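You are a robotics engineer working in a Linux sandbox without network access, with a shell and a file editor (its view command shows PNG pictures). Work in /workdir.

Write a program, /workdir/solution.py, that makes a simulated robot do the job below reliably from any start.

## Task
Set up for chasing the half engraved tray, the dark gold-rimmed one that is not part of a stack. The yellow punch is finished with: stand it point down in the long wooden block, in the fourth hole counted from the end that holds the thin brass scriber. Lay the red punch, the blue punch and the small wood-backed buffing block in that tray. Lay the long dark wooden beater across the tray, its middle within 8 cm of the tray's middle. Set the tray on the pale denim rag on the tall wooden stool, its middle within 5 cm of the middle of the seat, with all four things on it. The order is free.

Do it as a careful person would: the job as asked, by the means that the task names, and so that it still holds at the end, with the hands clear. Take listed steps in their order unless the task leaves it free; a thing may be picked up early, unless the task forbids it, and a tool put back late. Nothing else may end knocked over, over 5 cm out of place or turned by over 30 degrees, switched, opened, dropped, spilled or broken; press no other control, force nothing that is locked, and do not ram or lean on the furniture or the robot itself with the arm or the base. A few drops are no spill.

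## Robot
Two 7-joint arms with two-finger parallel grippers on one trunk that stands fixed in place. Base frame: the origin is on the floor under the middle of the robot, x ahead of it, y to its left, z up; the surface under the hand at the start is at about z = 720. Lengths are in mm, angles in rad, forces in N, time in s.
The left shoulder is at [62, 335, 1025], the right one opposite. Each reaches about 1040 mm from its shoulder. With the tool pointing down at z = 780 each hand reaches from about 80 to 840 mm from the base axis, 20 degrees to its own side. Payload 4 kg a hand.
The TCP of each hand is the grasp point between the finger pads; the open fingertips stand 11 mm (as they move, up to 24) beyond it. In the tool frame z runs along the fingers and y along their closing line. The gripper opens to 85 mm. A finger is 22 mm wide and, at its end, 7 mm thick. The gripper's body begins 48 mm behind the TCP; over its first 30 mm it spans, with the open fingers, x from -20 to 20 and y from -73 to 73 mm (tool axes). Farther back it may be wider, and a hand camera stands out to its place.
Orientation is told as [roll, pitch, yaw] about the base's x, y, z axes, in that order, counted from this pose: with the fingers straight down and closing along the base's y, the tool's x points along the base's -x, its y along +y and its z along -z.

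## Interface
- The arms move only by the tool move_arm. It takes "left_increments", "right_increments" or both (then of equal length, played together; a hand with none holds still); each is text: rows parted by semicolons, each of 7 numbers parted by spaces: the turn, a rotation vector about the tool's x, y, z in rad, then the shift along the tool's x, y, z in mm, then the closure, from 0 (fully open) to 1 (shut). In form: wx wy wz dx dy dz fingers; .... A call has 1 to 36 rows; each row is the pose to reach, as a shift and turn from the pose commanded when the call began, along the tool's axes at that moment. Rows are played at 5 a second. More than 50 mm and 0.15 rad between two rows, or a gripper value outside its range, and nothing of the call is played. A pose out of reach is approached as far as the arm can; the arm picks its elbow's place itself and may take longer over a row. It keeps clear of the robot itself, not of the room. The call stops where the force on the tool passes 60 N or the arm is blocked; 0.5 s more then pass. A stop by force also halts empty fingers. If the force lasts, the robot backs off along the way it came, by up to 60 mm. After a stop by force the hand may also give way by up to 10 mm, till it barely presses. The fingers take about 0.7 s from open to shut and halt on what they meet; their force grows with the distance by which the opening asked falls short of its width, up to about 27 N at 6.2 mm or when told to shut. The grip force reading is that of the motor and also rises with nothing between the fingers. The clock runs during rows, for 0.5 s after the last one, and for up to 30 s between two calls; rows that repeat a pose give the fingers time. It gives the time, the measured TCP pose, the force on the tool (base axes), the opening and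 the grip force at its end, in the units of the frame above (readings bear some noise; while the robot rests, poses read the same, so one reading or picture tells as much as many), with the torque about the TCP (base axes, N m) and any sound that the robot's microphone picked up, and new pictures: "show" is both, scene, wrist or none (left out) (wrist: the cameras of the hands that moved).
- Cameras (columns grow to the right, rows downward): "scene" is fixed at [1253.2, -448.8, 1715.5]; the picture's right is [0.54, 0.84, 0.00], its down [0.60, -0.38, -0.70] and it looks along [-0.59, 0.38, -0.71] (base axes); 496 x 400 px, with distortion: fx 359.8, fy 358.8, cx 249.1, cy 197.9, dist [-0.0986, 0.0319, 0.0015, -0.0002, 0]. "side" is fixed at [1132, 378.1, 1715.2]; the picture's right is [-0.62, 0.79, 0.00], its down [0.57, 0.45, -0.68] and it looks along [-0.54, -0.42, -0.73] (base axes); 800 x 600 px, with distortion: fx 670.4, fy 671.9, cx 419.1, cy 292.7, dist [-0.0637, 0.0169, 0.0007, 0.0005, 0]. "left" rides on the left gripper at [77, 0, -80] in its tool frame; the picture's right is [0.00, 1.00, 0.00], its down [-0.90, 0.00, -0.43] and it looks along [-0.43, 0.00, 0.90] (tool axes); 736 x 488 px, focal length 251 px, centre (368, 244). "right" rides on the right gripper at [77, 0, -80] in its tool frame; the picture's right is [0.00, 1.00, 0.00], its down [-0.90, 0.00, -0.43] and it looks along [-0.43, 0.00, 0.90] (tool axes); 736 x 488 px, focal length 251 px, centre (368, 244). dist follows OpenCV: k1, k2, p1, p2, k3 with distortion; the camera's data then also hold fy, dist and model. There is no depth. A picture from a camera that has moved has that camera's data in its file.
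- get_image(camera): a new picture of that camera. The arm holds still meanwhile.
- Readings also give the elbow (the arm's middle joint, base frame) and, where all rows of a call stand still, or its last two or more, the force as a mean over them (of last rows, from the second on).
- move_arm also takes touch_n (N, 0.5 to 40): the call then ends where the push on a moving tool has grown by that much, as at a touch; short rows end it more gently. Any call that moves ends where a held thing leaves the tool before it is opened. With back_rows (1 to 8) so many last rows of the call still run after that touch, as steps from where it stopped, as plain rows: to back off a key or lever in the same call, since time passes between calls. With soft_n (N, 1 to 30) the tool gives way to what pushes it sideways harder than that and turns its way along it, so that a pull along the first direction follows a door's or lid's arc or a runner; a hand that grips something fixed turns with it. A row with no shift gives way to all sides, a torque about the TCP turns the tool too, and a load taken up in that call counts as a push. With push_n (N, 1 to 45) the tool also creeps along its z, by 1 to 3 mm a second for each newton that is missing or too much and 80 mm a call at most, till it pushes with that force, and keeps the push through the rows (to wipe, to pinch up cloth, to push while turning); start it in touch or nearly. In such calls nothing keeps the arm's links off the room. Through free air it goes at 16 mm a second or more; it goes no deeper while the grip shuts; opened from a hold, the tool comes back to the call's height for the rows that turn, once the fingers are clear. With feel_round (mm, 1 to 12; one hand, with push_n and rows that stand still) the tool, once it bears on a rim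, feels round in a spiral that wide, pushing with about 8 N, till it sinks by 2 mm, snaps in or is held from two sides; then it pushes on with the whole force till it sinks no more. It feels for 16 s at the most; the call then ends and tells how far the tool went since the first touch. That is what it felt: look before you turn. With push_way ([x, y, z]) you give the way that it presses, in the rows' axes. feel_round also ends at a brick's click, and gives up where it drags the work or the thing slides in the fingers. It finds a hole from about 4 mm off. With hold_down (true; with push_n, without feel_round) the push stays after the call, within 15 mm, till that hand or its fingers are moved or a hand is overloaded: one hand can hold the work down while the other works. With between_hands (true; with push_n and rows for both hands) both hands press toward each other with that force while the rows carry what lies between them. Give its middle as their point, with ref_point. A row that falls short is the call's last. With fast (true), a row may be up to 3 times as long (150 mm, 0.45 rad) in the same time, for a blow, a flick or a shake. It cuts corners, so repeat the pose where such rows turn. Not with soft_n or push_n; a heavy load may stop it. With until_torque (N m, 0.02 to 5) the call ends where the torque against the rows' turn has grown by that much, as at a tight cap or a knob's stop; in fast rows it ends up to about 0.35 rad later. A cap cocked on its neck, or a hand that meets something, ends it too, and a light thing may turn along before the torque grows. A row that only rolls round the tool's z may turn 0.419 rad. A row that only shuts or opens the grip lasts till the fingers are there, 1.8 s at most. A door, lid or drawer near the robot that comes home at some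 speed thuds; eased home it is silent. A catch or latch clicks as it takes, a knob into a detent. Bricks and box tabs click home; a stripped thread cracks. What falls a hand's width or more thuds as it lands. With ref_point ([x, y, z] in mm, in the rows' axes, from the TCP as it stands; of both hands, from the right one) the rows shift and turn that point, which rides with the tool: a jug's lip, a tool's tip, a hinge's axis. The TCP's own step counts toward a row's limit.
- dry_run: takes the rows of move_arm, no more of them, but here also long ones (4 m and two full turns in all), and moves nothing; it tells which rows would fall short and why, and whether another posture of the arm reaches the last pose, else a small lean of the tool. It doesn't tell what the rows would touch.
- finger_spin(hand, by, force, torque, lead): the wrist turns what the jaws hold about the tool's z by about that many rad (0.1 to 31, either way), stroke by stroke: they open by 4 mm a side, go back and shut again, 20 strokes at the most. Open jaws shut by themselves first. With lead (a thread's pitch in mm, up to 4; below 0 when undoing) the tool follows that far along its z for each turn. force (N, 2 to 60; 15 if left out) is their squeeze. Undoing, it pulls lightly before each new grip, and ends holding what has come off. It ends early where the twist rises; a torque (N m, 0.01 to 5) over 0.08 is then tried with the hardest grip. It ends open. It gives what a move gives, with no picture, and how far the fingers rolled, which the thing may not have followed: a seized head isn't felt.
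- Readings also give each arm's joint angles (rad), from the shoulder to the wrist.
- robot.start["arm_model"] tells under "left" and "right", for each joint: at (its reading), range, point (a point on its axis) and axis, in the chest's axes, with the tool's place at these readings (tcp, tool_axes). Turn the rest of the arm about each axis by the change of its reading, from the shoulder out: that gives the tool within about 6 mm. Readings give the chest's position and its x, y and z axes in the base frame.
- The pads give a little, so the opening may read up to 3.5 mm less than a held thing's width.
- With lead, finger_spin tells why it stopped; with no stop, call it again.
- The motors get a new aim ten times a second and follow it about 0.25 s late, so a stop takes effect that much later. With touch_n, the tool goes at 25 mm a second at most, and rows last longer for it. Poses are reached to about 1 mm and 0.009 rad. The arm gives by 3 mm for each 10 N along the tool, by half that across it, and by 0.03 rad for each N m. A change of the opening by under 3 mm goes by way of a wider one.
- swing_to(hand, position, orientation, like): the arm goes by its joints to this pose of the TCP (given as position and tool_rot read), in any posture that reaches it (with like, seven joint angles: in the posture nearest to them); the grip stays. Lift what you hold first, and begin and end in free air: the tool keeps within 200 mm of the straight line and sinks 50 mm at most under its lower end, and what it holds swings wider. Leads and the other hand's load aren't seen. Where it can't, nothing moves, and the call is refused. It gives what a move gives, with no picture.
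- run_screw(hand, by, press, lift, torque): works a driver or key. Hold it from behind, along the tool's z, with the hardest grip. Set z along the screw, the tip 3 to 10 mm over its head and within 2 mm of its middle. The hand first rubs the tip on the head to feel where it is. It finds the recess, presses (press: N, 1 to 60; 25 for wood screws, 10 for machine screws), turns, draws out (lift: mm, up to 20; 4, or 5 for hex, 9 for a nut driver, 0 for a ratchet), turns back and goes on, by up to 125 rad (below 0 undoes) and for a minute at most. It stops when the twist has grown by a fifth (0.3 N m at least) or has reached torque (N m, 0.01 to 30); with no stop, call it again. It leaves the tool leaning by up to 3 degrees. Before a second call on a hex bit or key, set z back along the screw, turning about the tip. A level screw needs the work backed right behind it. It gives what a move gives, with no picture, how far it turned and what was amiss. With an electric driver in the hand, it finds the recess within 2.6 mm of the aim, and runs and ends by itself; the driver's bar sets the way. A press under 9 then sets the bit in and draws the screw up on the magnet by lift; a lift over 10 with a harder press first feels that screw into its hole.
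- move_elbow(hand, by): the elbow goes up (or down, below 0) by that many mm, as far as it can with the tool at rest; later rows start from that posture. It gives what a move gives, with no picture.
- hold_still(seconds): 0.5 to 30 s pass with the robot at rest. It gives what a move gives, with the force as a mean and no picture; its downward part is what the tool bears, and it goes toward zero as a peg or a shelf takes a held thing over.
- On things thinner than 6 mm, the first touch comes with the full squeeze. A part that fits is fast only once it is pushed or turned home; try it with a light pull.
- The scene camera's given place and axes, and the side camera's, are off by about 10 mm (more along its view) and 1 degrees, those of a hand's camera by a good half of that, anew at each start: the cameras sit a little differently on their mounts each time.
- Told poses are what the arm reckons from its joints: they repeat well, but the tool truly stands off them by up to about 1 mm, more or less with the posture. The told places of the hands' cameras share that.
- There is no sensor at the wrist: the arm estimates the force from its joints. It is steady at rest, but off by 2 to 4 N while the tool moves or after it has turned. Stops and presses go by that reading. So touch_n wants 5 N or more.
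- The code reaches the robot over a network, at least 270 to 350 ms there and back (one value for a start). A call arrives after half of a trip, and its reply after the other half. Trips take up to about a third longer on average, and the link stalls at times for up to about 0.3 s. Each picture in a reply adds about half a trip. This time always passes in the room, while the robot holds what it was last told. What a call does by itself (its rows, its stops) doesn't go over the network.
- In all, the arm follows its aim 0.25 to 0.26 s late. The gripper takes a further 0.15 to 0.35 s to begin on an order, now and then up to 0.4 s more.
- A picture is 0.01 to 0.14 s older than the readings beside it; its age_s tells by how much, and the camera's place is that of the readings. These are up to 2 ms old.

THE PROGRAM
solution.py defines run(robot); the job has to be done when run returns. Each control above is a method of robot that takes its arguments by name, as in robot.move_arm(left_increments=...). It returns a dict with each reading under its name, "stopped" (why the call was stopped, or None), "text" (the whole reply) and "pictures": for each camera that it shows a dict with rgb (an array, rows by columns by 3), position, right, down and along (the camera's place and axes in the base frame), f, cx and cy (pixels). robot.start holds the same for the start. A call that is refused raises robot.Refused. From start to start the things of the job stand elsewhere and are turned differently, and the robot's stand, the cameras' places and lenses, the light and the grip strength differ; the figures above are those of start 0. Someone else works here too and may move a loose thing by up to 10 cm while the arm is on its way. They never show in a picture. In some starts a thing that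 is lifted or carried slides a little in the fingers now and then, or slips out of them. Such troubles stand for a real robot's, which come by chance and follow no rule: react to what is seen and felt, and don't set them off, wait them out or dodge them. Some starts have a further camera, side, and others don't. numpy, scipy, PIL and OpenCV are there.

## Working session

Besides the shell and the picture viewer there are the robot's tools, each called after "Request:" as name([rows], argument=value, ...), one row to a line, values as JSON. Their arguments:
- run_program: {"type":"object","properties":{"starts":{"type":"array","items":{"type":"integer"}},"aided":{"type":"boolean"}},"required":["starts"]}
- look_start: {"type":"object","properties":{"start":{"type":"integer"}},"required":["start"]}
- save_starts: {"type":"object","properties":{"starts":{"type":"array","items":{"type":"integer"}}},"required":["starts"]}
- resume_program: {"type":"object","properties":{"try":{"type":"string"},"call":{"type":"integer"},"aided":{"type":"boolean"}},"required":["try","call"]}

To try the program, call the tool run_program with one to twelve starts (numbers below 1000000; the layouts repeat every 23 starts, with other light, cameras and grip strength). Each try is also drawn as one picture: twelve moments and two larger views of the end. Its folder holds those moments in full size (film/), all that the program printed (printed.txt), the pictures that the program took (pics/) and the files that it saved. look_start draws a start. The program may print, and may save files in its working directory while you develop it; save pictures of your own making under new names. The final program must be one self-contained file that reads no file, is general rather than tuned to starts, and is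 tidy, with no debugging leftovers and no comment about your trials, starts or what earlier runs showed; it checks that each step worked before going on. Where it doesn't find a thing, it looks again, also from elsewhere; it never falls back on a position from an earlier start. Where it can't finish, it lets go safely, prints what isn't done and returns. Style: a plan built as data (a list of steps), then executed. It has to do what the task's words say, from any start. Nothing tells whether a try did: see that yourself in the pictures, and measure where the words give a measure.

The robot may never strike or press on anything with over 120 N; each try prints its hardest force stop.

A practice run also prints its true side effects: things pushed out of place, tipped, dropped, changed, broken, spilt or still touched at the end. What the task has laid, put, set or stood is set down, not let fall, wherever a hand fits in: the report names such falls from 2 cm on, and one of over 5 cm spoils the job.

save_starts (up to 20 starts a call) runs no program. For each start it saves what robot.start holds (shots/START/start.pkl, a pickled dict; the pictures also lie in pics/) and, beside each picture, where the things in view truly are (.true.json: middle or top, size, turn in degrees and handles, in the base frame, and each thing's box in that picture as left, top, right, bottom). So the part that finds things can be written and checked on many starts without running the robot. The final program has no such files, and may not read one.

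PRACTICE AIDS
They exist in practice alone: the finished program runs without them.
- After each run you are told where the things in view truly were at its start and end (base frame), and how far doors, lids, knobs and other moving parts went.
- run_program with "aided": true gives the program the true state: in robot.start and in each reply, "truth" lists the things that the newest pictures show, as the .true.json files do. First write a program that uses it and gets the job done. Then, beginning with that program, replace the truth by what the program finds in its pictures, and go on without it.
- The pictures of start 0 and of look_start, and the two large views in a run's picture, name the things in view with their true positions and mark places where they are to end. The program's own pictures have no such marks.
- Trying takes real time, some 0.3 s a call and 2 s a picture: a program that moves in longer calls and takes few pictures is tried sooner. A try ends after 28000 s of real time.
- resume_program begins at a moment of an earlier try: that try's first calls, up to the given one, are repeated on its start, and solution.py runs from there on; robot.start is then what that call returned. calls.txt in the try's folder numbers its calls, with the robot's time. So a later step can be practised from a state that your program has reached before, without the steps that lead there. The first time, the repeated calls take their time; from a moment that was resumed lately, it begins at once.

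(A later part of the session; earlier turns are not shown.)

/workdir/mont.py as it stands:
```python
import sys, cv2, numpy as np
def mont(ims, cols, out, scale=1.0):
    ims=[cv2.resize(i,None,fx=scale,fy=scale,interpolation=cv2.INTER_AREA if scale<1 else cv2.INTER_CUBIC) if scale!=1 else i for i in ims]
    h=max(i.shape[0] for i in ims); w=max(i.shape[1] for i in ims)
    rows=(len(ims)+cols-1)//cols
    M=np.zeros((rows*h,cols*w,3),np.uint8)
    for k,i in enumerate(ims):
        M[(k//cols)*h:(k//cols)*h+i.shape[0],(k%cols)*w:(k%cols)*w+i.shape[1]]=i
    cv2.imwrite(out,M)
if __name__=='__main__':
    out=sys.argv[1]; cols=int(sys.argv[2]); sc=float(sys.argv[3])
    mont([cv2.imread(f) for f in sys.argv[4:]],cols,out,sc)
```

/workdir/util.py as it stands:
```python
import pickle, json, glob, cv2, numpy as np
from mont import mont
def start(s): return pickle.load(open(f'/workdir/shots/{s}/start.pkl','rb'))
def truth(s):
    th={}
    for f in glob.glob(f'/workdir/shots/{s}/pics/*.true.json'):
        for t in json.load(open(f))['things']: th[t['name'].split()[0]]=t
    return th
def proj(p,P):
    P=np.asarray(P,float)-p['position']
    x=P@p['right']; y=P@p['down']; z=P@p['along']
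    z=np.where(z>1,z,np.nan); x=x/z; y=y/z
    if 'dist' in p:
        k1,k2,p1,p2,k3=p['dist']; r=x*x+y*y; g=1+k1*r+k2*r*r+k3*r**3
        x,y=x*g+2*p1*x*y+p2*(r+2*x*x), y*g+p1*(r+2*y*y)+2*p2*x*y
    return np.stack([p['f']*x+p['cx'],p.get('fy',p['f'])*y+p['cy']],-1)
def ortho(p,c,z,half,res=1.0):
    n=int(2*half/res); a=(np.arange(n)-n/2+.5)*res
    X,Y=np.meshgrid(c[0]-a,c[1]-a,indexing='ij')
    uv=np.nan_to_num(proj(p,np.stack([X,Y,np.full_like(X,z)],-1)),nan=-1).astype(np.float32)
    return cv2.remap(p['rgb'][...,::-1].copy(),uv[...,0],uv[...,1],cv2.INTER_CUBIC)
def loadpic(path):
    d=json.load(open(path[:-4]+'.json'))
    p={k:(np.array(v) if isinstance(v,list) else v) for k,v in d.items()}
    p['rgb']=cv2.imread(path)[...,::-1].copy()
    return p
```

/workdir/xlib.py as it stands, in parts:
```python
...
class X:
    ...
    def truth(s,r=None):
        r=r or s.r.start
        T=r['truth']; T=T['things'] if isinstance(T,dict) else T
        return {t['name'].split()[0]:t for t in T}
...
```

View /workdir/v/m.png

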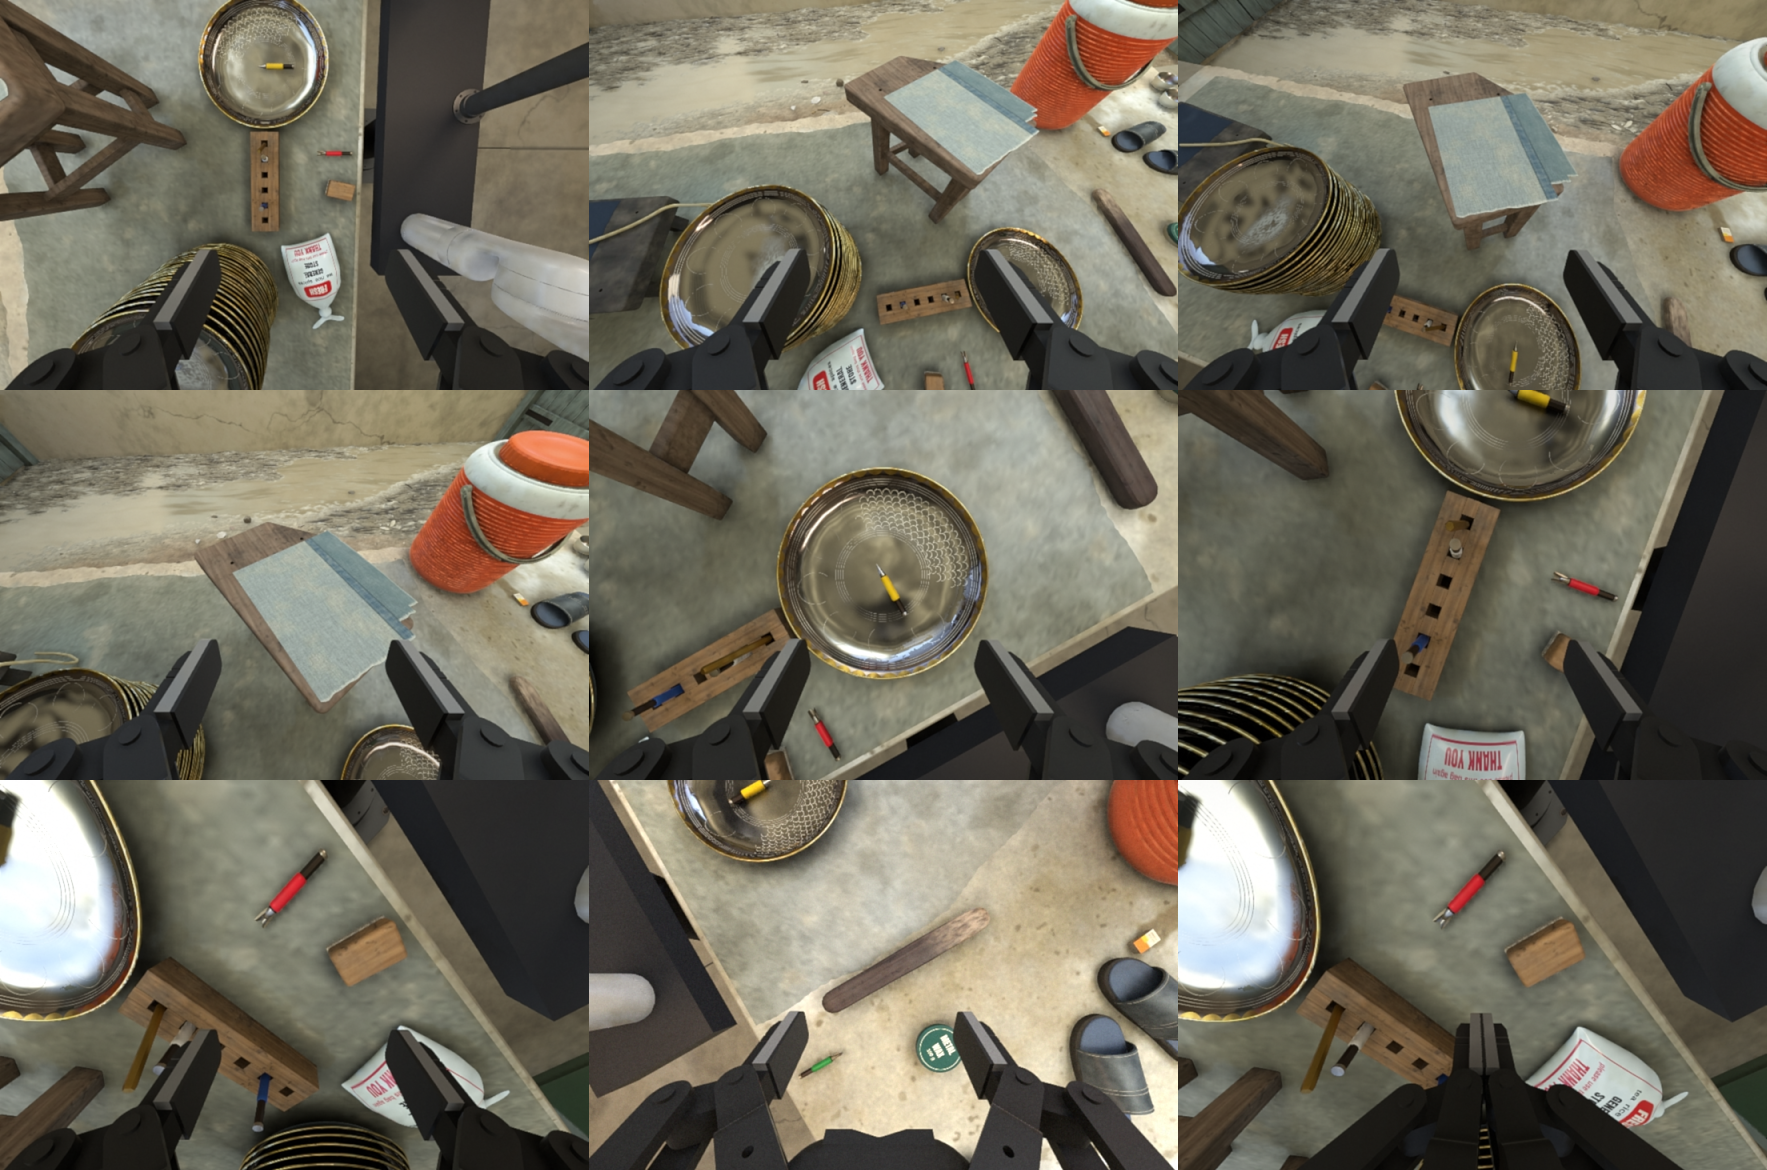

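```bash
mkdir -p /workdir/src; cd /workdir/src; cat > a_geo.py <<'E'
import itertools
from dataclasses import dataclass, field

import cv2
import numpy as np
from scipy import ndimage, optimize
from scipy.spatial.transform import Rotation

# ------------------------------------------------------------------ geometry
# A pose is a 4 x 4 matrix in the base frame. Lengths are in mm, named angles in degrees.

UP = np.array([0.0, 0.0, 1.0])
TOOL_DOWN = np.diag([-1.0, 1.0, -1.0])


def vec(*values):
    return np.array(values, float)


def unit(v):
    return v / np.linalg.norm(v)


def pose(place=(0, 0, 0), axes=np.eye(3)):
    T = np.eye(4)
    T[:3, :3], T[:3, 3] = axes, place
    return T


def inverse(T):
    return pose(-T[:3, :3].T @ T[:3, 3], T[:3, :3].T)


def shifted(T, by):
    return pose(T[:3, 3] + by, T[:3, :3])


def carry(T, points):
    return np.asarray(points, float) @ T[:3, :3].T + T[:3, 3]


def turn(rotation_vector):
    return cv2.Rodrigues(np.asarray(rotation_vector, float))[0]


def turn_of(axes):
    return Rotation.from_matrix(axes).as_rotvec()


def about(axis, degrees):
    return turn(np.eye(3)["xyz".index(axis)] * np.radians(degrees))


def heading(degrees):
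    return vec(np.cos(np.radians(degrees)), np.sin(np.radians(degrees)), 0)


def bearing(v):
    return np.degrees(np.arctan2(v[1], v[0]))


def wrapped(degrees):
    return (degrees + 180) % 360 - 180


def level(place, yaw=0.0):
    return pose(place, about("z", yaw))


def leaning(yaw, lean):
    """Tool axes that lean from straight down toward the bearing yaw, where the camera is too."""
    return about("z", yaw) @ about("y", -lean) @ about("x", 180)


def flat_distance(a, b):
    return float(np.hypot(a[0] - b[0], a[1] - b[1]))


def chain(start, end, count, radius):
    """Spheres (x, y, z, radius) in a line."""
    return [[*p, radius] for p in np.linspace(start, end, count)]


def finger_reach(gap):
    """How far the fingertips stand beyond the TCP at this opening."""
    return 24 - 57 * (1 - np.sqrt(1 - (gap / 114 - 0.103) ** 2))


def hand_spheres(gap):
    """The gripper, its camera and the wrist as spheres in the tool frame."""
    y, tip = gap / 2, finger_reach(gap)
    knuckle = (55 + gap / 12, -63 - gap / 3.6)
    side = [[0, 40, -80, 16], [0, 15, -86, 24]]
    for x in (-7, 0, 7):
        side += chain((x, y + 4, tip - 4), (x, y + 4, tip - 34), 5, 4)
    for x in (-1, 1):
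        side += chain((7 * x, y + 10, tip - 30), (7 * x, y + 25, tip - 51), 3, 7)
        side += chain((6 * x, y + 25, tip - 51), (6 * x, *knuckle), 5, 7.5)[1:]
        side += chain((13 * x, y + 8, tip - 45), (13 * x, 13, -77), 4, 7)
    side += [[77, 12, -90, 20], [58, 28, -155, 25]]
    middle = [[0, 0, -110, 39], [50, 0, -112, 22]] + chain((0, 0, -150), (0, 0, -310), 5, 48)
    return np.vstack([side, np.array(side) * (1, -1, 1, 1), middle])


E
cat > b_view.py <<'E'
# ------------------------------------------------------------------ pictures

class Patch:
    """A level grid of places, onto which pictures are mapped as seen from straight above."""

    def __init__(self, centre, half, step):
        self.step = step
        counts = np.ceil(np.broadcast_to(half, 2) / step).astype(int)
        self.corner = vec(centre[0], centre[1]) - counts * step
        self.shape = tuple(2 * counts + 1)
        self.xy = self.place(np.moveaxis(np.indices(self.shape), 0, -1))

    def place(self, cell):
        return self.corner + np.asarray(cell, float) * self.step

    def at_height(self, z):
        return np.dstack([self.xy, np.broadcast_to(z, self.shape)])


class View:
    """A picture from a hand camera. Its pose follows the mount correction as that is refined."""

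    def __init__(self, picture, mount, tool, gap):
        axes = np.column_stack([picture[k] for k in ("right", "down", "along")])
        self.told = pose(picture["position"], Rotation.from_matrix(axes).as_matrix())
        self.mount, self.focal = mount, picture["f"]
        self.centre = vec(picture["cx"], picture["cy"])
        self.rgb = np.asarray(picture["rgb"], np.float32) + 4
        self.clear = np.ones(self.rgb.shape[:2], np.float32)
        self.hide(tool, hand_spheres(gap) + (0, 0, 0, 6))

    @property
    def pose(self):
        return self.told @ pose(self.mount[:3], turn(self.mount[3:]))

    @property
    def place(self):
        return self.pose[:3, 3]

    def hide(self, frame, spheres):
        """Marks what these spheres cover as not seen."""
        for *centre, radius in spheres:
            middle = carry(frame, centre)
            depth = carry(inverse(self.pose), middle)[2]
            if depth > radius + 4:
                pixel = np.clip(self.project(middle), -9999, 9999).astype(int)
                cv2.circle(self.clear, tuple(map(int, pixel)), int(self.focal * radius / depth), 0, -1)

    def project(self, points):
        local = carry(inverse(self.pose), points)
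        return self.centre + self.focal * local[..., :2] / np.maximum(local[..., 2:], 1e-3)

    def on_plane(self, pixels, z):
        """Where the rays through these pixels meet the height z."""
        T = self.pose
        rays = (np.asarray(pixels) - self.centre) / self.focal @ T[:3, :2].T + T[:3, 2]
        return T[:3, 3] + rays * ((z - T[2, 3]) / rays[..., 2])[..., None]

    def sample(self, points, image=None):
        """The picture's values at a 2D array of points, and whether each of them is seen."""
        pixels = np.clip(self.project(points), -9, 9999).astype(np.float32)
        values = cv2.remap(self.rgb if image is None else image, pixels, None, cv2.INTER_LINEAR,
                           borderMode=cv2.BORDER_REPLICATE)
        return values, cv2.remap(self.clear, pixels, None, cv2.INTER_LINEAR) > 0.99


def blur(image, sigma):
    return cv2.GaussianBlur(np.asarray(image, np.float32), (0, 0), sigma)


def peak_of(scores):
    """The best cell of a score map, to a fraction of a cell, and its score."""
    cell = np.unravel_index(np.argmax(scores), scores.shape)
    fine = vec(*cell)
    for axis, step in enumerate(np.eye(2, dtype=int)):
        if 0 < cell[axis] < scores.shape[axis] - 1:
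            a, b, c = (scores[tuple(cell + k * step)] for k in (-1, 0, 1))
            fine[axis] += 0.5 * (a - c) / min(a - 2 * b + c, -1e-9)
    return fine, float(scores[cell])


def grain(view, patch, z):
    """The fine texture of the plane z, free of shading, and where it is seen."""
    grey, seen = view.sample(patch.at_height(z), np.log(view.rgb.mean(axis=2)))
    return np.clip(blur(grey, 0.8) - blur(grey, 5), -0.06, 0.06), seen


def calibrate(views, table):
    """Corrects the camera mounts until all views agree on the table top. Gives the table's height."""
    mounts = list({id(view.mount): view.mount for view in views}.values())
    patch, size = Patch((560, 0), (380, 720), 2.0), 14

    def pairs_of_pixels(reach):
        maps = [grain(view, patch, table) for view in views]
        whole = [ndimage.minimum_filter(seen, 2 * size + 9, mode="constant") for _, seen in maps]
        edge, found = size + reach, []
        cells = list(itertools.product(*(range(edge, n - edge, 16) for n in patch.shape)))
        for a, b in itertools.combinations(range(len(views)), 2):
            places = []
            for i, j in cells:
                if whole[a][i, j] and whole[b][i, j]:
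                    piece = maps[a][0][i - size:i + size + 1, j - size:j + size + 1]
                    around = maps[b][0][i - edge:i + edge + 1, j - edge:j + edge + 1]
                    cell, score = peak_of(cv2.matchTemplate(around, piece, cv2.TM_CCOEFF_NORMED))
                    if score > 0.7 and np.abs(cell - reach).max() < reach - 0.5:
                        places.append([[*patch.place((i, j)), table], [*patch.place(cell - reach + (i, j)), table]])
            if places:
                places = np.array(places)
                found.append([(views[v], views[v].project(places[:, k])) for k, v in enumerate((a, b))])
        return found

    def misfit(x, matches):
        for mount, values in zip(mounts, x[1:].reshape(-1, 6)):
            mount[:] = values * (1, 1, 1, 0.002, 0.002, 0.002)
        gaps = [(a.on_plane(u, x[0]) - b.on_plane(v, x[0]))[:, :2].ravel() for (a, u), (b, v) in matches]
        return np.concatenate([*gaps, [(x[0] - NOMINAL_TABLE) / 3], x[1:] / 8])

    x = np.r_[table, np.concatenate([m / (1, 1, 1, 0.002, 0.002, 0.002) for m in mounts])]
    for reach, scales in ((16, (5.0, 1.5)), (4, (0.7,))):
        matches = pairs_of_pixels(reach)
        for scale in scales:
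            x = optimize.least_squares(misfit, x, args=(matches,), loss="cauchy", f_scale=scale, max_nfev=25).x
        table = x[0]
        agreeing = int((np.abs(misfit(x, matches)) < 1.5).sum() // 2)
    return table, agreeing


NOMINAL_TABLE = 720.0
E
cd ..; cat > dev.py <<'E'
import glob, json, os, time, sys, re
exec(''.join(open(f).read() for f in sorted(glob.glob('/workdir/src/[a-c]_*.py'))))
from util import truth, loadpic
from mont import mont
np.set_printoptions(precision=2,suppress=True,linewidth=170)
CAM=pose((77,0,-80),np.column_stack([(0,1,0),unit(vec(-0.9,0,-0.43)),unit(vec(-0.43,0,0.9))]))
def load(run,names=None,gap=85):
    mounts={'left':np.zeros(6),'right':np.zeros(6)}; out=[]
    for f in sorted(glob.glob(f'/workdir/runs/{run}/pics/*_left.png')+glob.glob(f'/workdir/runs/{run}/pics/*_right.png')):
        p=loadpic(f); h='left' if 'left' in f else 'right'
        told=pose(p['position'],np.column_stack([p[k] for k in ('right','down','along')]))
        v=View(p,mounts[h],told@inverse(CAM),gap); v.hand=h; v.name=os.path.basename(f)[:-4]; out.append(v)
    return out,mounts
def bgr(a): return np.clip(a[...,::-1],0,255).astype(np.uint8).copy()
STARTS=[0,5,6,7,8,9,10,11,12,13,14,15]
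E
cat > t1.py <<'E'
from dev import *
import pickle
res={}
for s in STARTS:
    vs,m=load(f'009_start{s}'); vs=vs[:-2]
    t=time.time(); tab,n=calibrate(vs[:7],720.); a=[m['left'].copy(),m['right'].copy()]; t=time.time()-t
    tab2,n2=calibrate(vs,tab)
    sc=vec(1,1,1,1000,1000,1000)
    print(s,'%.1fs'%t,'%.2f %d | %.2f %d'%(tab,n,tab2,n2),m['left']*sc,(a[0]-m['left'])*sc,'R',m['right']*sc,(a[1]-m['right'])*sc)
    res[s]=(tab2,m)
pickle.dump(res,open('cal.pkl','wb'))
mont([bgr(v.rgb*(0.5+0.5*v.clear[...,None])+(1-v.clear[...,None])*vec(60,0,0)) for v in vs[:4]],2,'v/m.png',0.7)
E
python t1.py
```

```text
0 2.9s 719.51 2126 | 720.00 4062 [ 4.82  4.73 -1.83  1.55 -3.61 -8.83] [ 0.35  1.63  0.5   2.11 -0.39  0.  ] R [-4.12 -2.2  -3.75  0.71 -0.79 -1.4 ] [ 1.21  1.08  0.69  1.36 -0.99 -0.61]
5 3.1s 720.47 2026 | 720.95 3477 [-3.64 -2.81 11.88  2.16 -2.04  0.82] [ 0.44  0.73  0.47  0.94 -0.28  0.62] R [ 1.75  2.97 -0.38 -0.07  4.17 -2.51] [ 0.84 -0.42  0.25 -0.32 -0.95  0.59]
6 2.9s 718.99 2190 | 719.85 3915 [ 0.28 -0.02 -0.02 -1.41  0.08  3.98] [ 0.38  0.56  0.35  0.78 -0.27  0.41] R [ -0.76  -2.1    0.91   0.71 -17.46  -4.59] [ 0.55  0.55  0.65  0.95 -0.82  0.18]
7 2.7s 718.98 2174 | 719.56 4042 [ 1.04 -1.46 13.68 -4.14  2.37 -4.88] [ 0.16  0.76 -0.1   1.15 -0.12  0.37] R [ 5.53  6.32  6.31  7.88 -0.51  4.9 ] [ 0.38 -0.39  0.51 -0.54 -0.89  0.59]
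8 4.0s 720.86 2146 | 721.24 3993 [  1.31   3.86  -3.42 -12.06  15.28   4.65] [ 0.31 -0.22  0.05 -0.17 -0.3  -0.19] R [-2.54 -1.06  8.45 -4.63  3.23  5.19] [ 0.14  0.71 -0.15  0.8  -0.32  0.07]
9 3.0s 721.05 2218 | 721.58 3804 [6.18 3.27 0.71 2.41 2.51 0.09] [ 0.41 -0.2   0.29 -0.34 -0.14  1.26] R [ 0.1  -1.1  -3.43  3.   -2.96 -5.32] [-0.39 -1.39  0.6  -1.39  0.27  1.36]
10 2.6s 720.88 2242 | 720.81 4243 [  1.11  -1.21   4.69 -10.31   9.35   3.18] [ 0.42  0.92 -0.15  1.21 -0.35 -0.04] R [  4.1   -4.6  -14.67  -5.24   1.52  -5.12] [ 0.47  0.97  0.3   1.18 -0.48 -0.09]
11 2.5s 721.06 2390 | 721.33 4235 [ 4.49  2.77  7.09  3.61 -0.3   1.69] [ 0.25  0.87  0.32  1.05 -0.09  0.57] R [  0.14   1.13   3.09  -4.9   -0.95 -11.11] [-0.01 -0.84  0.53 -0.86  0.14  0.39]
12 3.2s 721.19 1449 | 721.76 2922 [-0.63  0.76  0.28 -2.91  5.34  3.64] [ 0.26  2.63 -0.07  3.23 -0.43 -0.25] R [ -0.76  -1.19 -21.08  -4.55  13.01  -2.84] [ 2.03  2.08 -1.12  2.02 -2.52 -0.37]
13 3.0s 720.17 2288 | 720.54 4031 [ -0.49   5.69 -15.19   2.2   -4.36   4.05] [ 0.41  0.4  -0.    0.56 -0.29  0.39] R [-0.83 -1.87  9.99  1.34 -1.78 -6.99] [ 0.5   0.86  0.41  1.28 -0.65  0.55]
14 2.9s 718.44 1876 | 719.11 3417 [ 7.22  1.26 -4.98 14.74 -2.55 -9.63] [ 0.3  -0.36 -0.48 -0.49 -0.36  0.23] R [ -4.74   0.45   1.76 -10.63  -4.41  -9.76] [ 0.7   1.13  0.74  1.59 -0.68 -0.01]
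15 2.7s 720.01 2201 | 720.28 3972 [ 0.16  0.14 -7.02  4.44 -7.19  8.78] [ 0.23 -0.11 -0.22 -0.11 -0.17  0.39] R [8.02 0.85 6.1  2.79 3.85 2.01] [ 0.47  0.48  0.09  0.83 -0.83  0.35]
```

View /workdir/v/m.png

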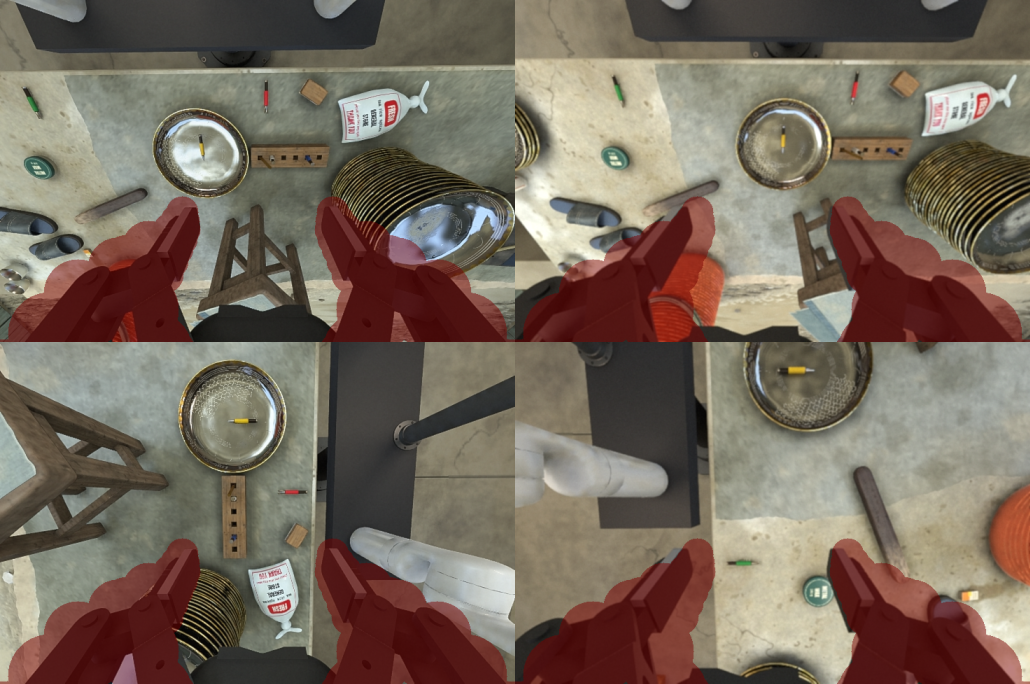

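```bash
cd /workdir; python - <<'E'
s=open('src/b_view.py').read()
a=s.index('    def __init__(self, picture, mount'); b=s.index('    @property\n    def pose')
s=s[:a]+'''    def __init__(self, picture, mount, blockers):
        axes = np.column_stack([picture[k] for k in ("right", "down", "along")])
        self.told = pose(picture["position"], Rotation.from_matrix(axes).as_matrix())
        self.mount, self.blockers = mount, blockers
        self.focal, self.centre = picture["f"], vec(picture["cx"], picture["cy"])
        self.rgb = np.asarray(picture["rgb"], np.float32) + 4
        self.mask()

'''+s[b:]
a=s.index('    def hide('); b=s.index('    def project')
s=s[:a]+'''    def mask(self):
        """Marks as unseen the pixels that the robot's own spheres cover."""
        height, width = self.rgb.shape[:2]
        rays = self.rays(np.dstack(np.meshgrid(np.arange(1.5, width, 4), np.arange(1.5, height, 4))))
        rays /= np.linalg.norm(rays, axis=2, keepdims=True)
        toward, radii = self.blockers[:, :3] - self.place, self.blockers[:, 3] + 3
        tangents = (toward ** 2).sum(axis=1) - radii ** 2
        outside = tangents > 30 ** 2
        clear = (rays @ toward[outside].T < np.sqrt(tangents[outside])).all(axis=2)
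        self.clear = cv2.resize(clear.astype(np.float32), (width, height))

    def rays(self, pixels):
        T = self.pose
        return (np.asarray(pixels) - self.centre) / self.focal @ T[:3, :2].T + T[:3, 2]

'''+s[b:]
s=s.replace('''        T = self.pose
        rays = (np.asarray(pixels) - self.centre) / self.focal @ T[:3, :2].T + T[:3, 2]
        return T[:3, 3] + rays * ((z - T[2, 3]) / rays[..., 2])[..., None]''','''        place, rays = self.place, self.rays(pixels)
        return place + rays * ((z - place[2]) / rays[..., 2])[..., None]''')
s=s.replace("    return table, agreeing","    for view in views:\n        view.mask()\n    return table, agreeing")
open('src/b_view.py','w').write(s)
s=open('src/a_geo.py').read()
s=s.replace('''def turn(rotation_vector):''','''def carry_spheres(T, spheres):
    return np.column_stack([carry(T, spheres[:, :3]), spheres[:, 3]])


def turn(rotation_vector):''')
s=s.replace("side += [[77, 12, -90, 20], [58, 28, -155, 25]]","side += [[77, 12, -92, 20], [58, 28, -155, 25]]")
open('src/a_geo.py','w').write(s)
s=open('dev.py').read()
s=s.replace("v=View(p,mounts[h],told@inverse(CAM),gap)","v=View(p,mounts[h],carry_spheres(told@inverse(CAM),hand_spheres(gap)))")
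s+='''
import pickle
def loadcal(s):
    vs,m=load(f'009_start{s}'); tab,mm=pickle.load(open('/workdir/cal.pkl','rb'))[s]
    for h in m: m[h][:]=mm[h]
    for v in vs: v.mask()
    return vs[:-2],tab
def top(v,c,z,half,step):
    P=Patch(c,half,step); im,seen=v.sample(P.at_height(z)); im=im.copy(); im[~seen]=im[~seen]*0.5+vec(70,0,70)
    return bgr(im)
'''
open('dev.py','w').write(s)
E
cat > t2.py <<'E'
from dev import *
ims=[];ims2=[]
for s in STARTS:
    vs,tab=loadcal(s); T=truth(s); C=vec(*T['half']['centre'])
    if s==0: print([v.name for v in vs])
    ims.append(top(vs[7],C,762,180,0.9))
    a=top(vs[8],C+(0,300,0),762,(60,150),0.75); 
    b=top(vs[9],T['red']['centre'],726.5,(60,25),0.75); c=top(vs[9],T['felt']['centre'],754,(60,60),0.75)
    d=top(vs[7],T['yellow']['centre'],737.5,(60,25),0.75)
    ims2.append(np.hstack([a,b,d,c]))
mont(ims,4,'v/m.png'); mont(ims2,2,'v/m2.png',1.2)
E
python t2.py
```

```text
['000_left', '000_right', '001_left', '001_right', '002_left', '004_left', '005_left', '008_left', '009_left', '011_left', '012_right']
```

View /workdir/v/m.png

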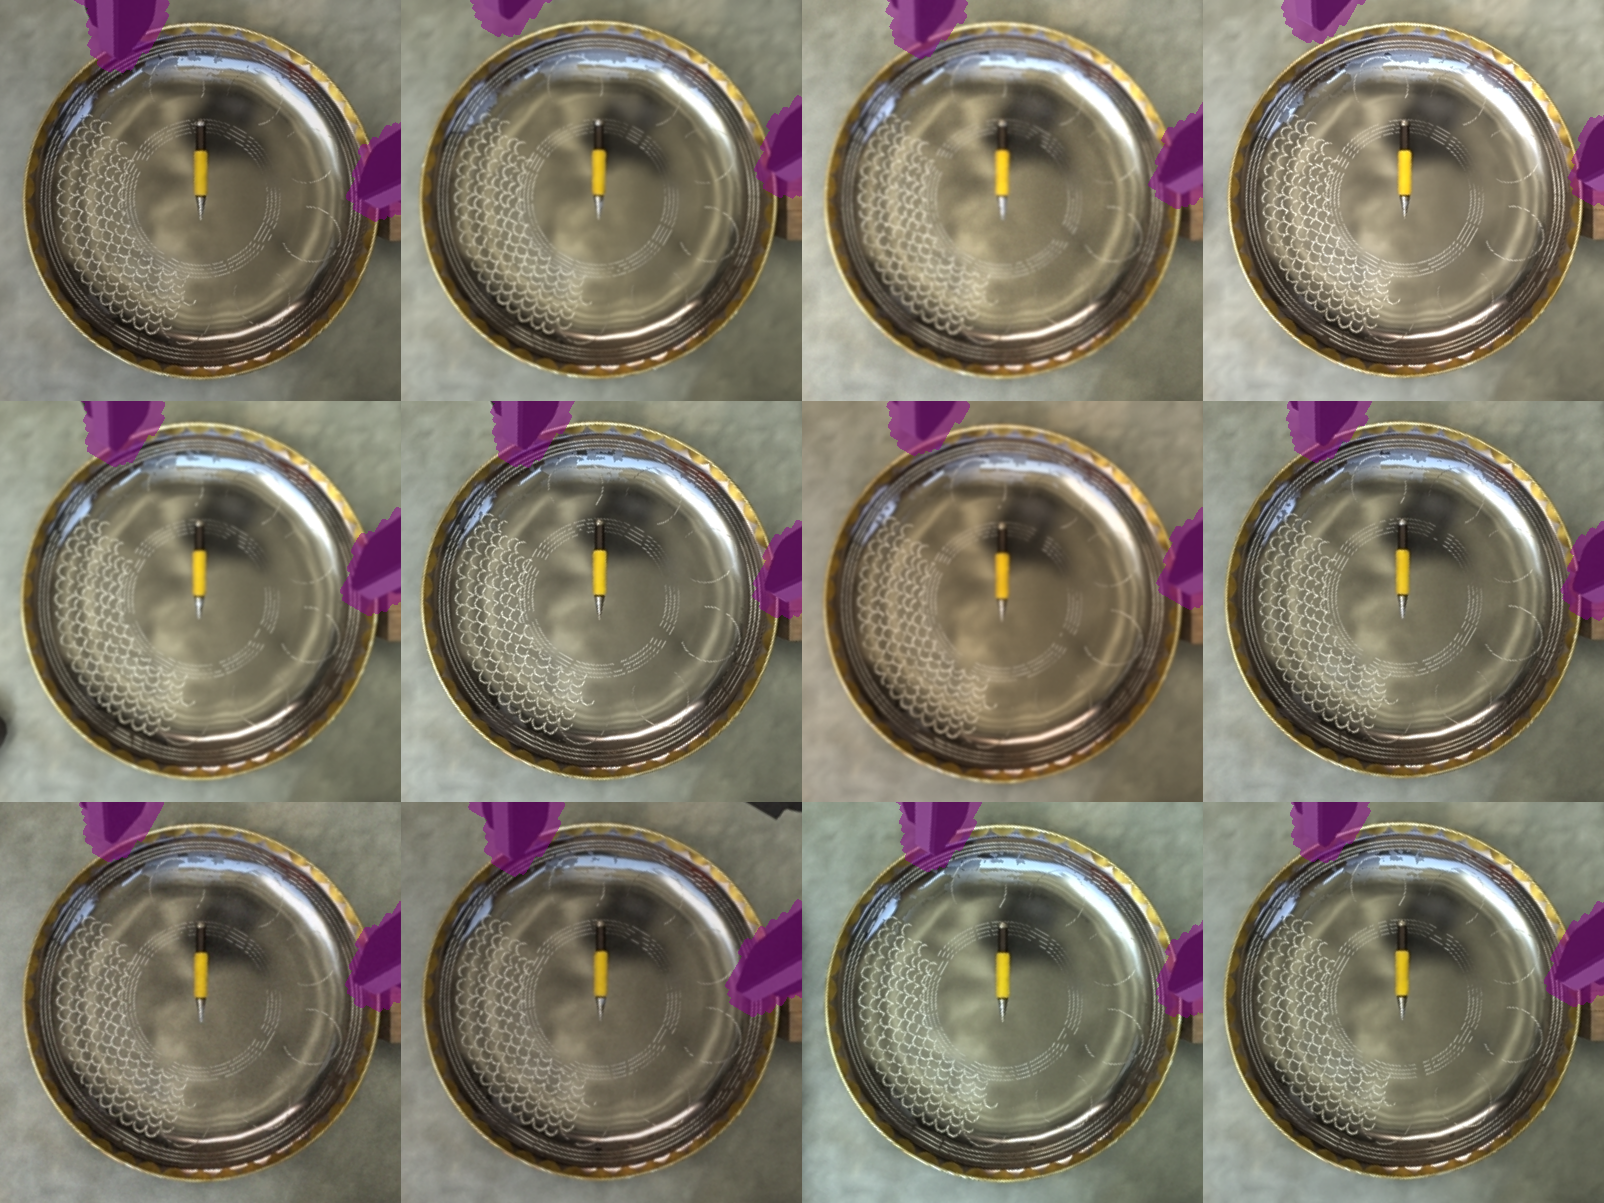

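View /workdir/v/m2.png

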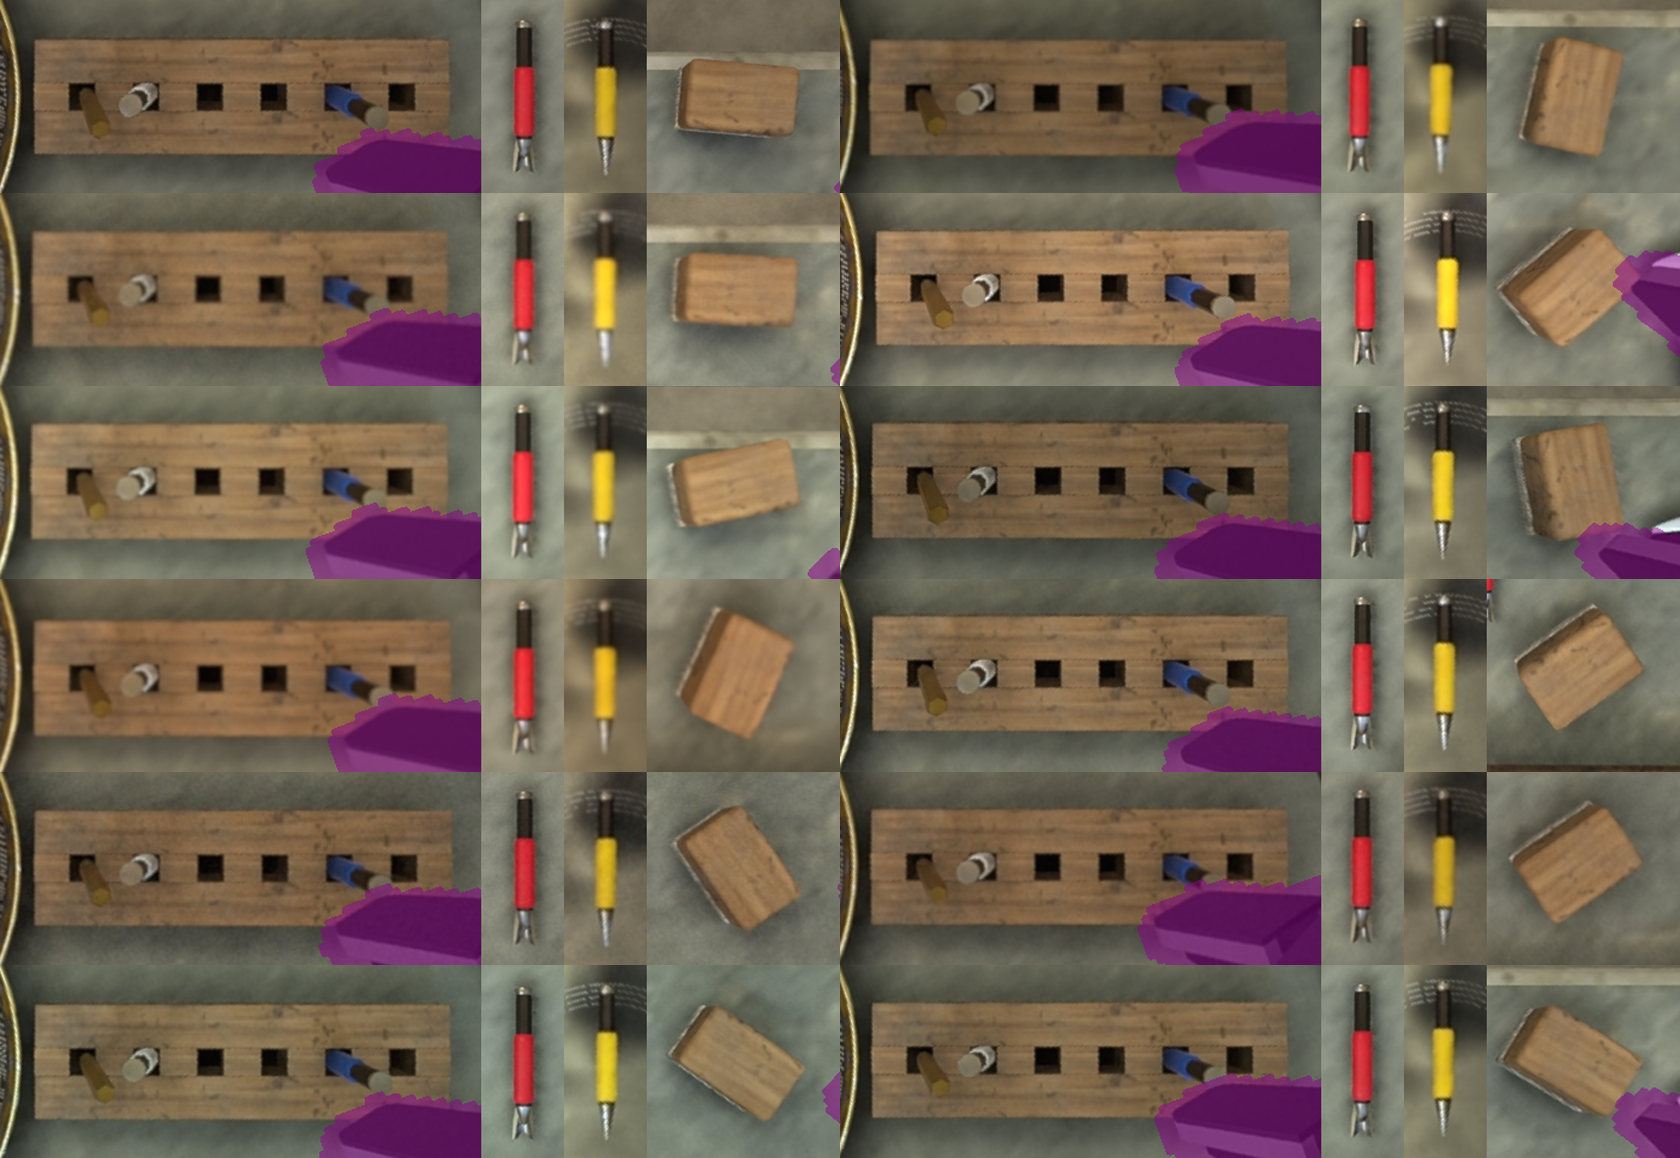

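```bash
cd /workdir; cat > t3.py <<'E'
from dev import *
ims=[]
for s in [0,9,11,14]:
    vs,tab=loadcal(s); T=truth(s); C=vec(*T['half']['centre']); S=C+(402,222,0)
    for k in (4,5,6):
        im=top(vs[k],S,1076,280,1.4); cv2.circle(im,(200,200),3,(0,0,255),-1); ims.append(im)
    ims.append(top(vs[10],T['wooden']['centre'],735,280,1.4))
mont(ims,4,'v/m.png')
def stat(v,pts,w):
    c,seen=v.sample(np.array(pts,float)[None]); c=np.log(np.median(c[0],axis=0))-w
    return vec(c[0]-c[1],c[1]-c[2],c.mean())
R={}
for s in STARTS:
    vs,tab=loadcal(s); T=truth(s); C=vec(*T['half']['centre']); C[2]=0
    W={}
    for v in vs[:2]:
        P=Patch((500,0),(250,500),5); im,seen=v.sample(P.at_height(720)); W[v.hand]=np.median(np.log(im[seen]),axis=0)
    print(s,W['left'],W['right'])
    def box(c,h,yaw=0): return carry(level(c,yaw),[(x,y,0) for x in np.linspace(-h[0],h[0],7) for y in np.linspace(-h[1],h[1],7)])
    B=T['wooden']
    items={'yellow':(7,box(C+(-25,0,738),(15,3))),'yellow0':(0,box(C+(-25,0,738),(15,3))),'red':(9,box(C+(-185,220,727),(15,3))),'red0':(0,box(C+(-185,220,727),(15,3))),
      'blue':(9,[C+(0,360,z) for z in range(768,790,2)]),'blue8':(8,[C+(0,360,z) for z in range(768,790,2)]),'blue0':(1,[C+(0,360,z) for z in range(768,790,2)]),'head':(7,box(C+(-60,0,738),(10,2))),'tip':(7,box(C+(6,0,738),(7,1))),'rhead':(9,box(C+(-220,220,727),(10,2))),'rtip':(9,box(C+(-154,220,727),(7,2))),
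      'block':(8,box(C+(-22,300,762),(8,100))),'hole':(8,box(C+(0,320,762),(5,5))),'buff':(9,box(vec(*T['felt']['centre'])+(0,0,17),(15,15))),
      'scriber':(9,[C+(0,200+11*(z-728)/58,z) for z in range(780,835,3)]),'white':(9,[C+(-3,240,z) for z in range(768,790,2)]),
      'green':(8,box(C+(110,300,720),(30,50))),'grey':(7,box(C+(100,-200,720),(30,30))),'beige':(10,box(C+(100,-500,720),(30,30))),
      'beaterA':(10,box(carry(level(B['centre'],B['yaw']),(140,0,12)),(20,10),B['yaw'])),'beaterB':(10,box(carry(level(B['centre'],B['yaw']),(-140,0,12)),(20,10),B['yaw'])),'beaterM':(10,box(carry(level(B['centre'],B['yaw']),(0,0,12)),(20,10),B['yaw'])),
      'rim':(7,[C+heading(a)*157+(0,0,760) for a in range(0,360,5)]),'floor':(7,box(C+(40,40,731),(20,20))),
      'rag':(6,box(C+(380,200,1076),(40,40))),'seat':(6,box(C+(540,270,1076),(15,15)))}
    for k,(i,p) in items.items(): R.setdefault(k,[]).append(stat(vs[i],p,W[vs[i].hand]))
for k,a in R.items(): a=np.array(a); print(k.ljust(9),'min',a.min(0),'med',np.median(a,0),'max',a.max(0))
E
python t3.py
```

```text
0 [4.87 4.83 4.7 ] [4.81 4.78 4.63]
5 [4.89 4.87 4.71] [5.   4.92 4.74]
6 [4.98 4.95 4.81] [5.07 5.05 4.91]
7 [4.96 4.92 4.78] [4.84 4.8  4.63]
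8 [4.97 4.96 4.82] [4.87 4.83 4.66]
9 [4.86 4.87 4.75] [4.88 4.84 4.66]
10 [4.96 4.89 4.7 ] [4.84 4.84 4.68]
11 [4.87 4.85 4.72] [4.86 4.83 4.68]
12 [4.87 4.84 4.7 ] [4.87 4.86 4.69]
13 [4.86 4.83 4.69] [4.84 4.78 4.6 ]
14 [4.88 4.92 4.79] [4.77 4.73 4.55]
15 [4.82 4.84 4.71] [4.93 4.89 4.71]
yellow    min [ 0.1   1.32 -0.14] med [ 0.17  1.44 -0.07] max [0.18 1.57 0.09]
yellow0   min [ 0.12  0.57 -0.02] med [0.14 0.8  0.07] max [0.18 1.   0.2 ]
red       min [ 1.37 -0.34 -0.44] med [ 1.41 -0.28 -0.37] max [ 1.53 -0.25 -0.27]
red0      min [ 1.24 -0.26 -0.44] med [ 1.29 -0.22 -0.35] max [ 1.38 -0.17 -0.31]
blue      min [-0.52 -0.72 -1.05] med [-0.48 -0.7  -1.  ] max [-0.41 -0.69 -0.88]
blue8     min [-0.45 -0.71 -0.92] med [-0.38 -0.66 -0.77] max [-0.32 -0.64 -0.61]
blue0     min [-0.54 -0.77 -0.9 ] med [-0.47 -0.72 -0.77] max [-0.3  -0.67 -0.74]
head      min [ 0.15  0.04 -1.32] med [ 0.16  0.09 -0.95] max [ 0.19  0.16 -0.83]
tip       min [-0.03 -0.13 -0.27] med [ 0.   -0.07  0.22] max [0.06 0.05 0.43]
rhead     min [ 0.12  0.06 -1.1 ] med [ 0.13  0.1  -1.05] max [ 0.15  0.14 -0.92]
rtip      min [-0.03 -0.16 -0.23] med [ 0.   -0.11 -0.04] max [0.1  0.02 0.15]
block     min [ 0.2   0.18 -0.35] med [ 0.21  0.2  -0.22] max [ 0.22  0.23 -0.09]
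hole      min [ 0.25 -0.11 -2.85] med [ 0.31  0.37 -2.03] max [ 0.44  0.45 -1.69]
buff      min [ 0.2   0.19 -0.08] med [ 0.21  0.21 -0.04] max [0.23 0.23 0.04]
scriber   min [-0.01  0.1  -1.04] med [ 0.28  0.78 -0.86] max [ 0.33  0.91 -0.25]
white     min [ 0.01 -0.08 -1.32] med [ 0.02 -0.03 -0.31] max [ 0.06 -0.    0.07]
green     min [-0.03  0.   -0.36] med [-0.02  0.01 -0.21] max [-0.01  0.03 -0.1 ]
grey      min [-0.04 -0.07 -0.01] med [-0.03 -0.07  0.23] max [-0.02 -0.05  0.34]
beige     min [0.01 0.01 0.21] med [0.01 0.02 0.29] max [0.03 0.04 0.42]
beaterA   min [ 0.06 -0.02  0.11] med [0.08 0.01 0.2 ] max [0.1  0.05 0.37]
beaterB   min [ 0.05 -0.12 -0.49] med [ 0.09 -0.08 -0.42] max [ 0.12 -0.05 -0.24]
beaterM   min [ 0.07 -0.11 -0.46] med [ 0.08 -0.08 -0.38] max [ 0.11 -0.06 -0.22]
rim       min [ 0.17  0.41 -0.83] med [ 0.21  0.58 -0.63] max [ 0.25  0.79 -0.37]
floor     min [ 0.02  0.03 -0.26] med [ 0.04  0.06 -0.18] max [ 0.05  0.09 -0.08]
rag       min [-0.1  -0.1   0.28] med [-0.09 -0.1   0.34] max [-0.07 -0.09  0.42]
seat      min [ 0.1   0.01 -0.1 ] med [ 0.11  0.02 -0.05] max [0.13 0.03 0.05]
```

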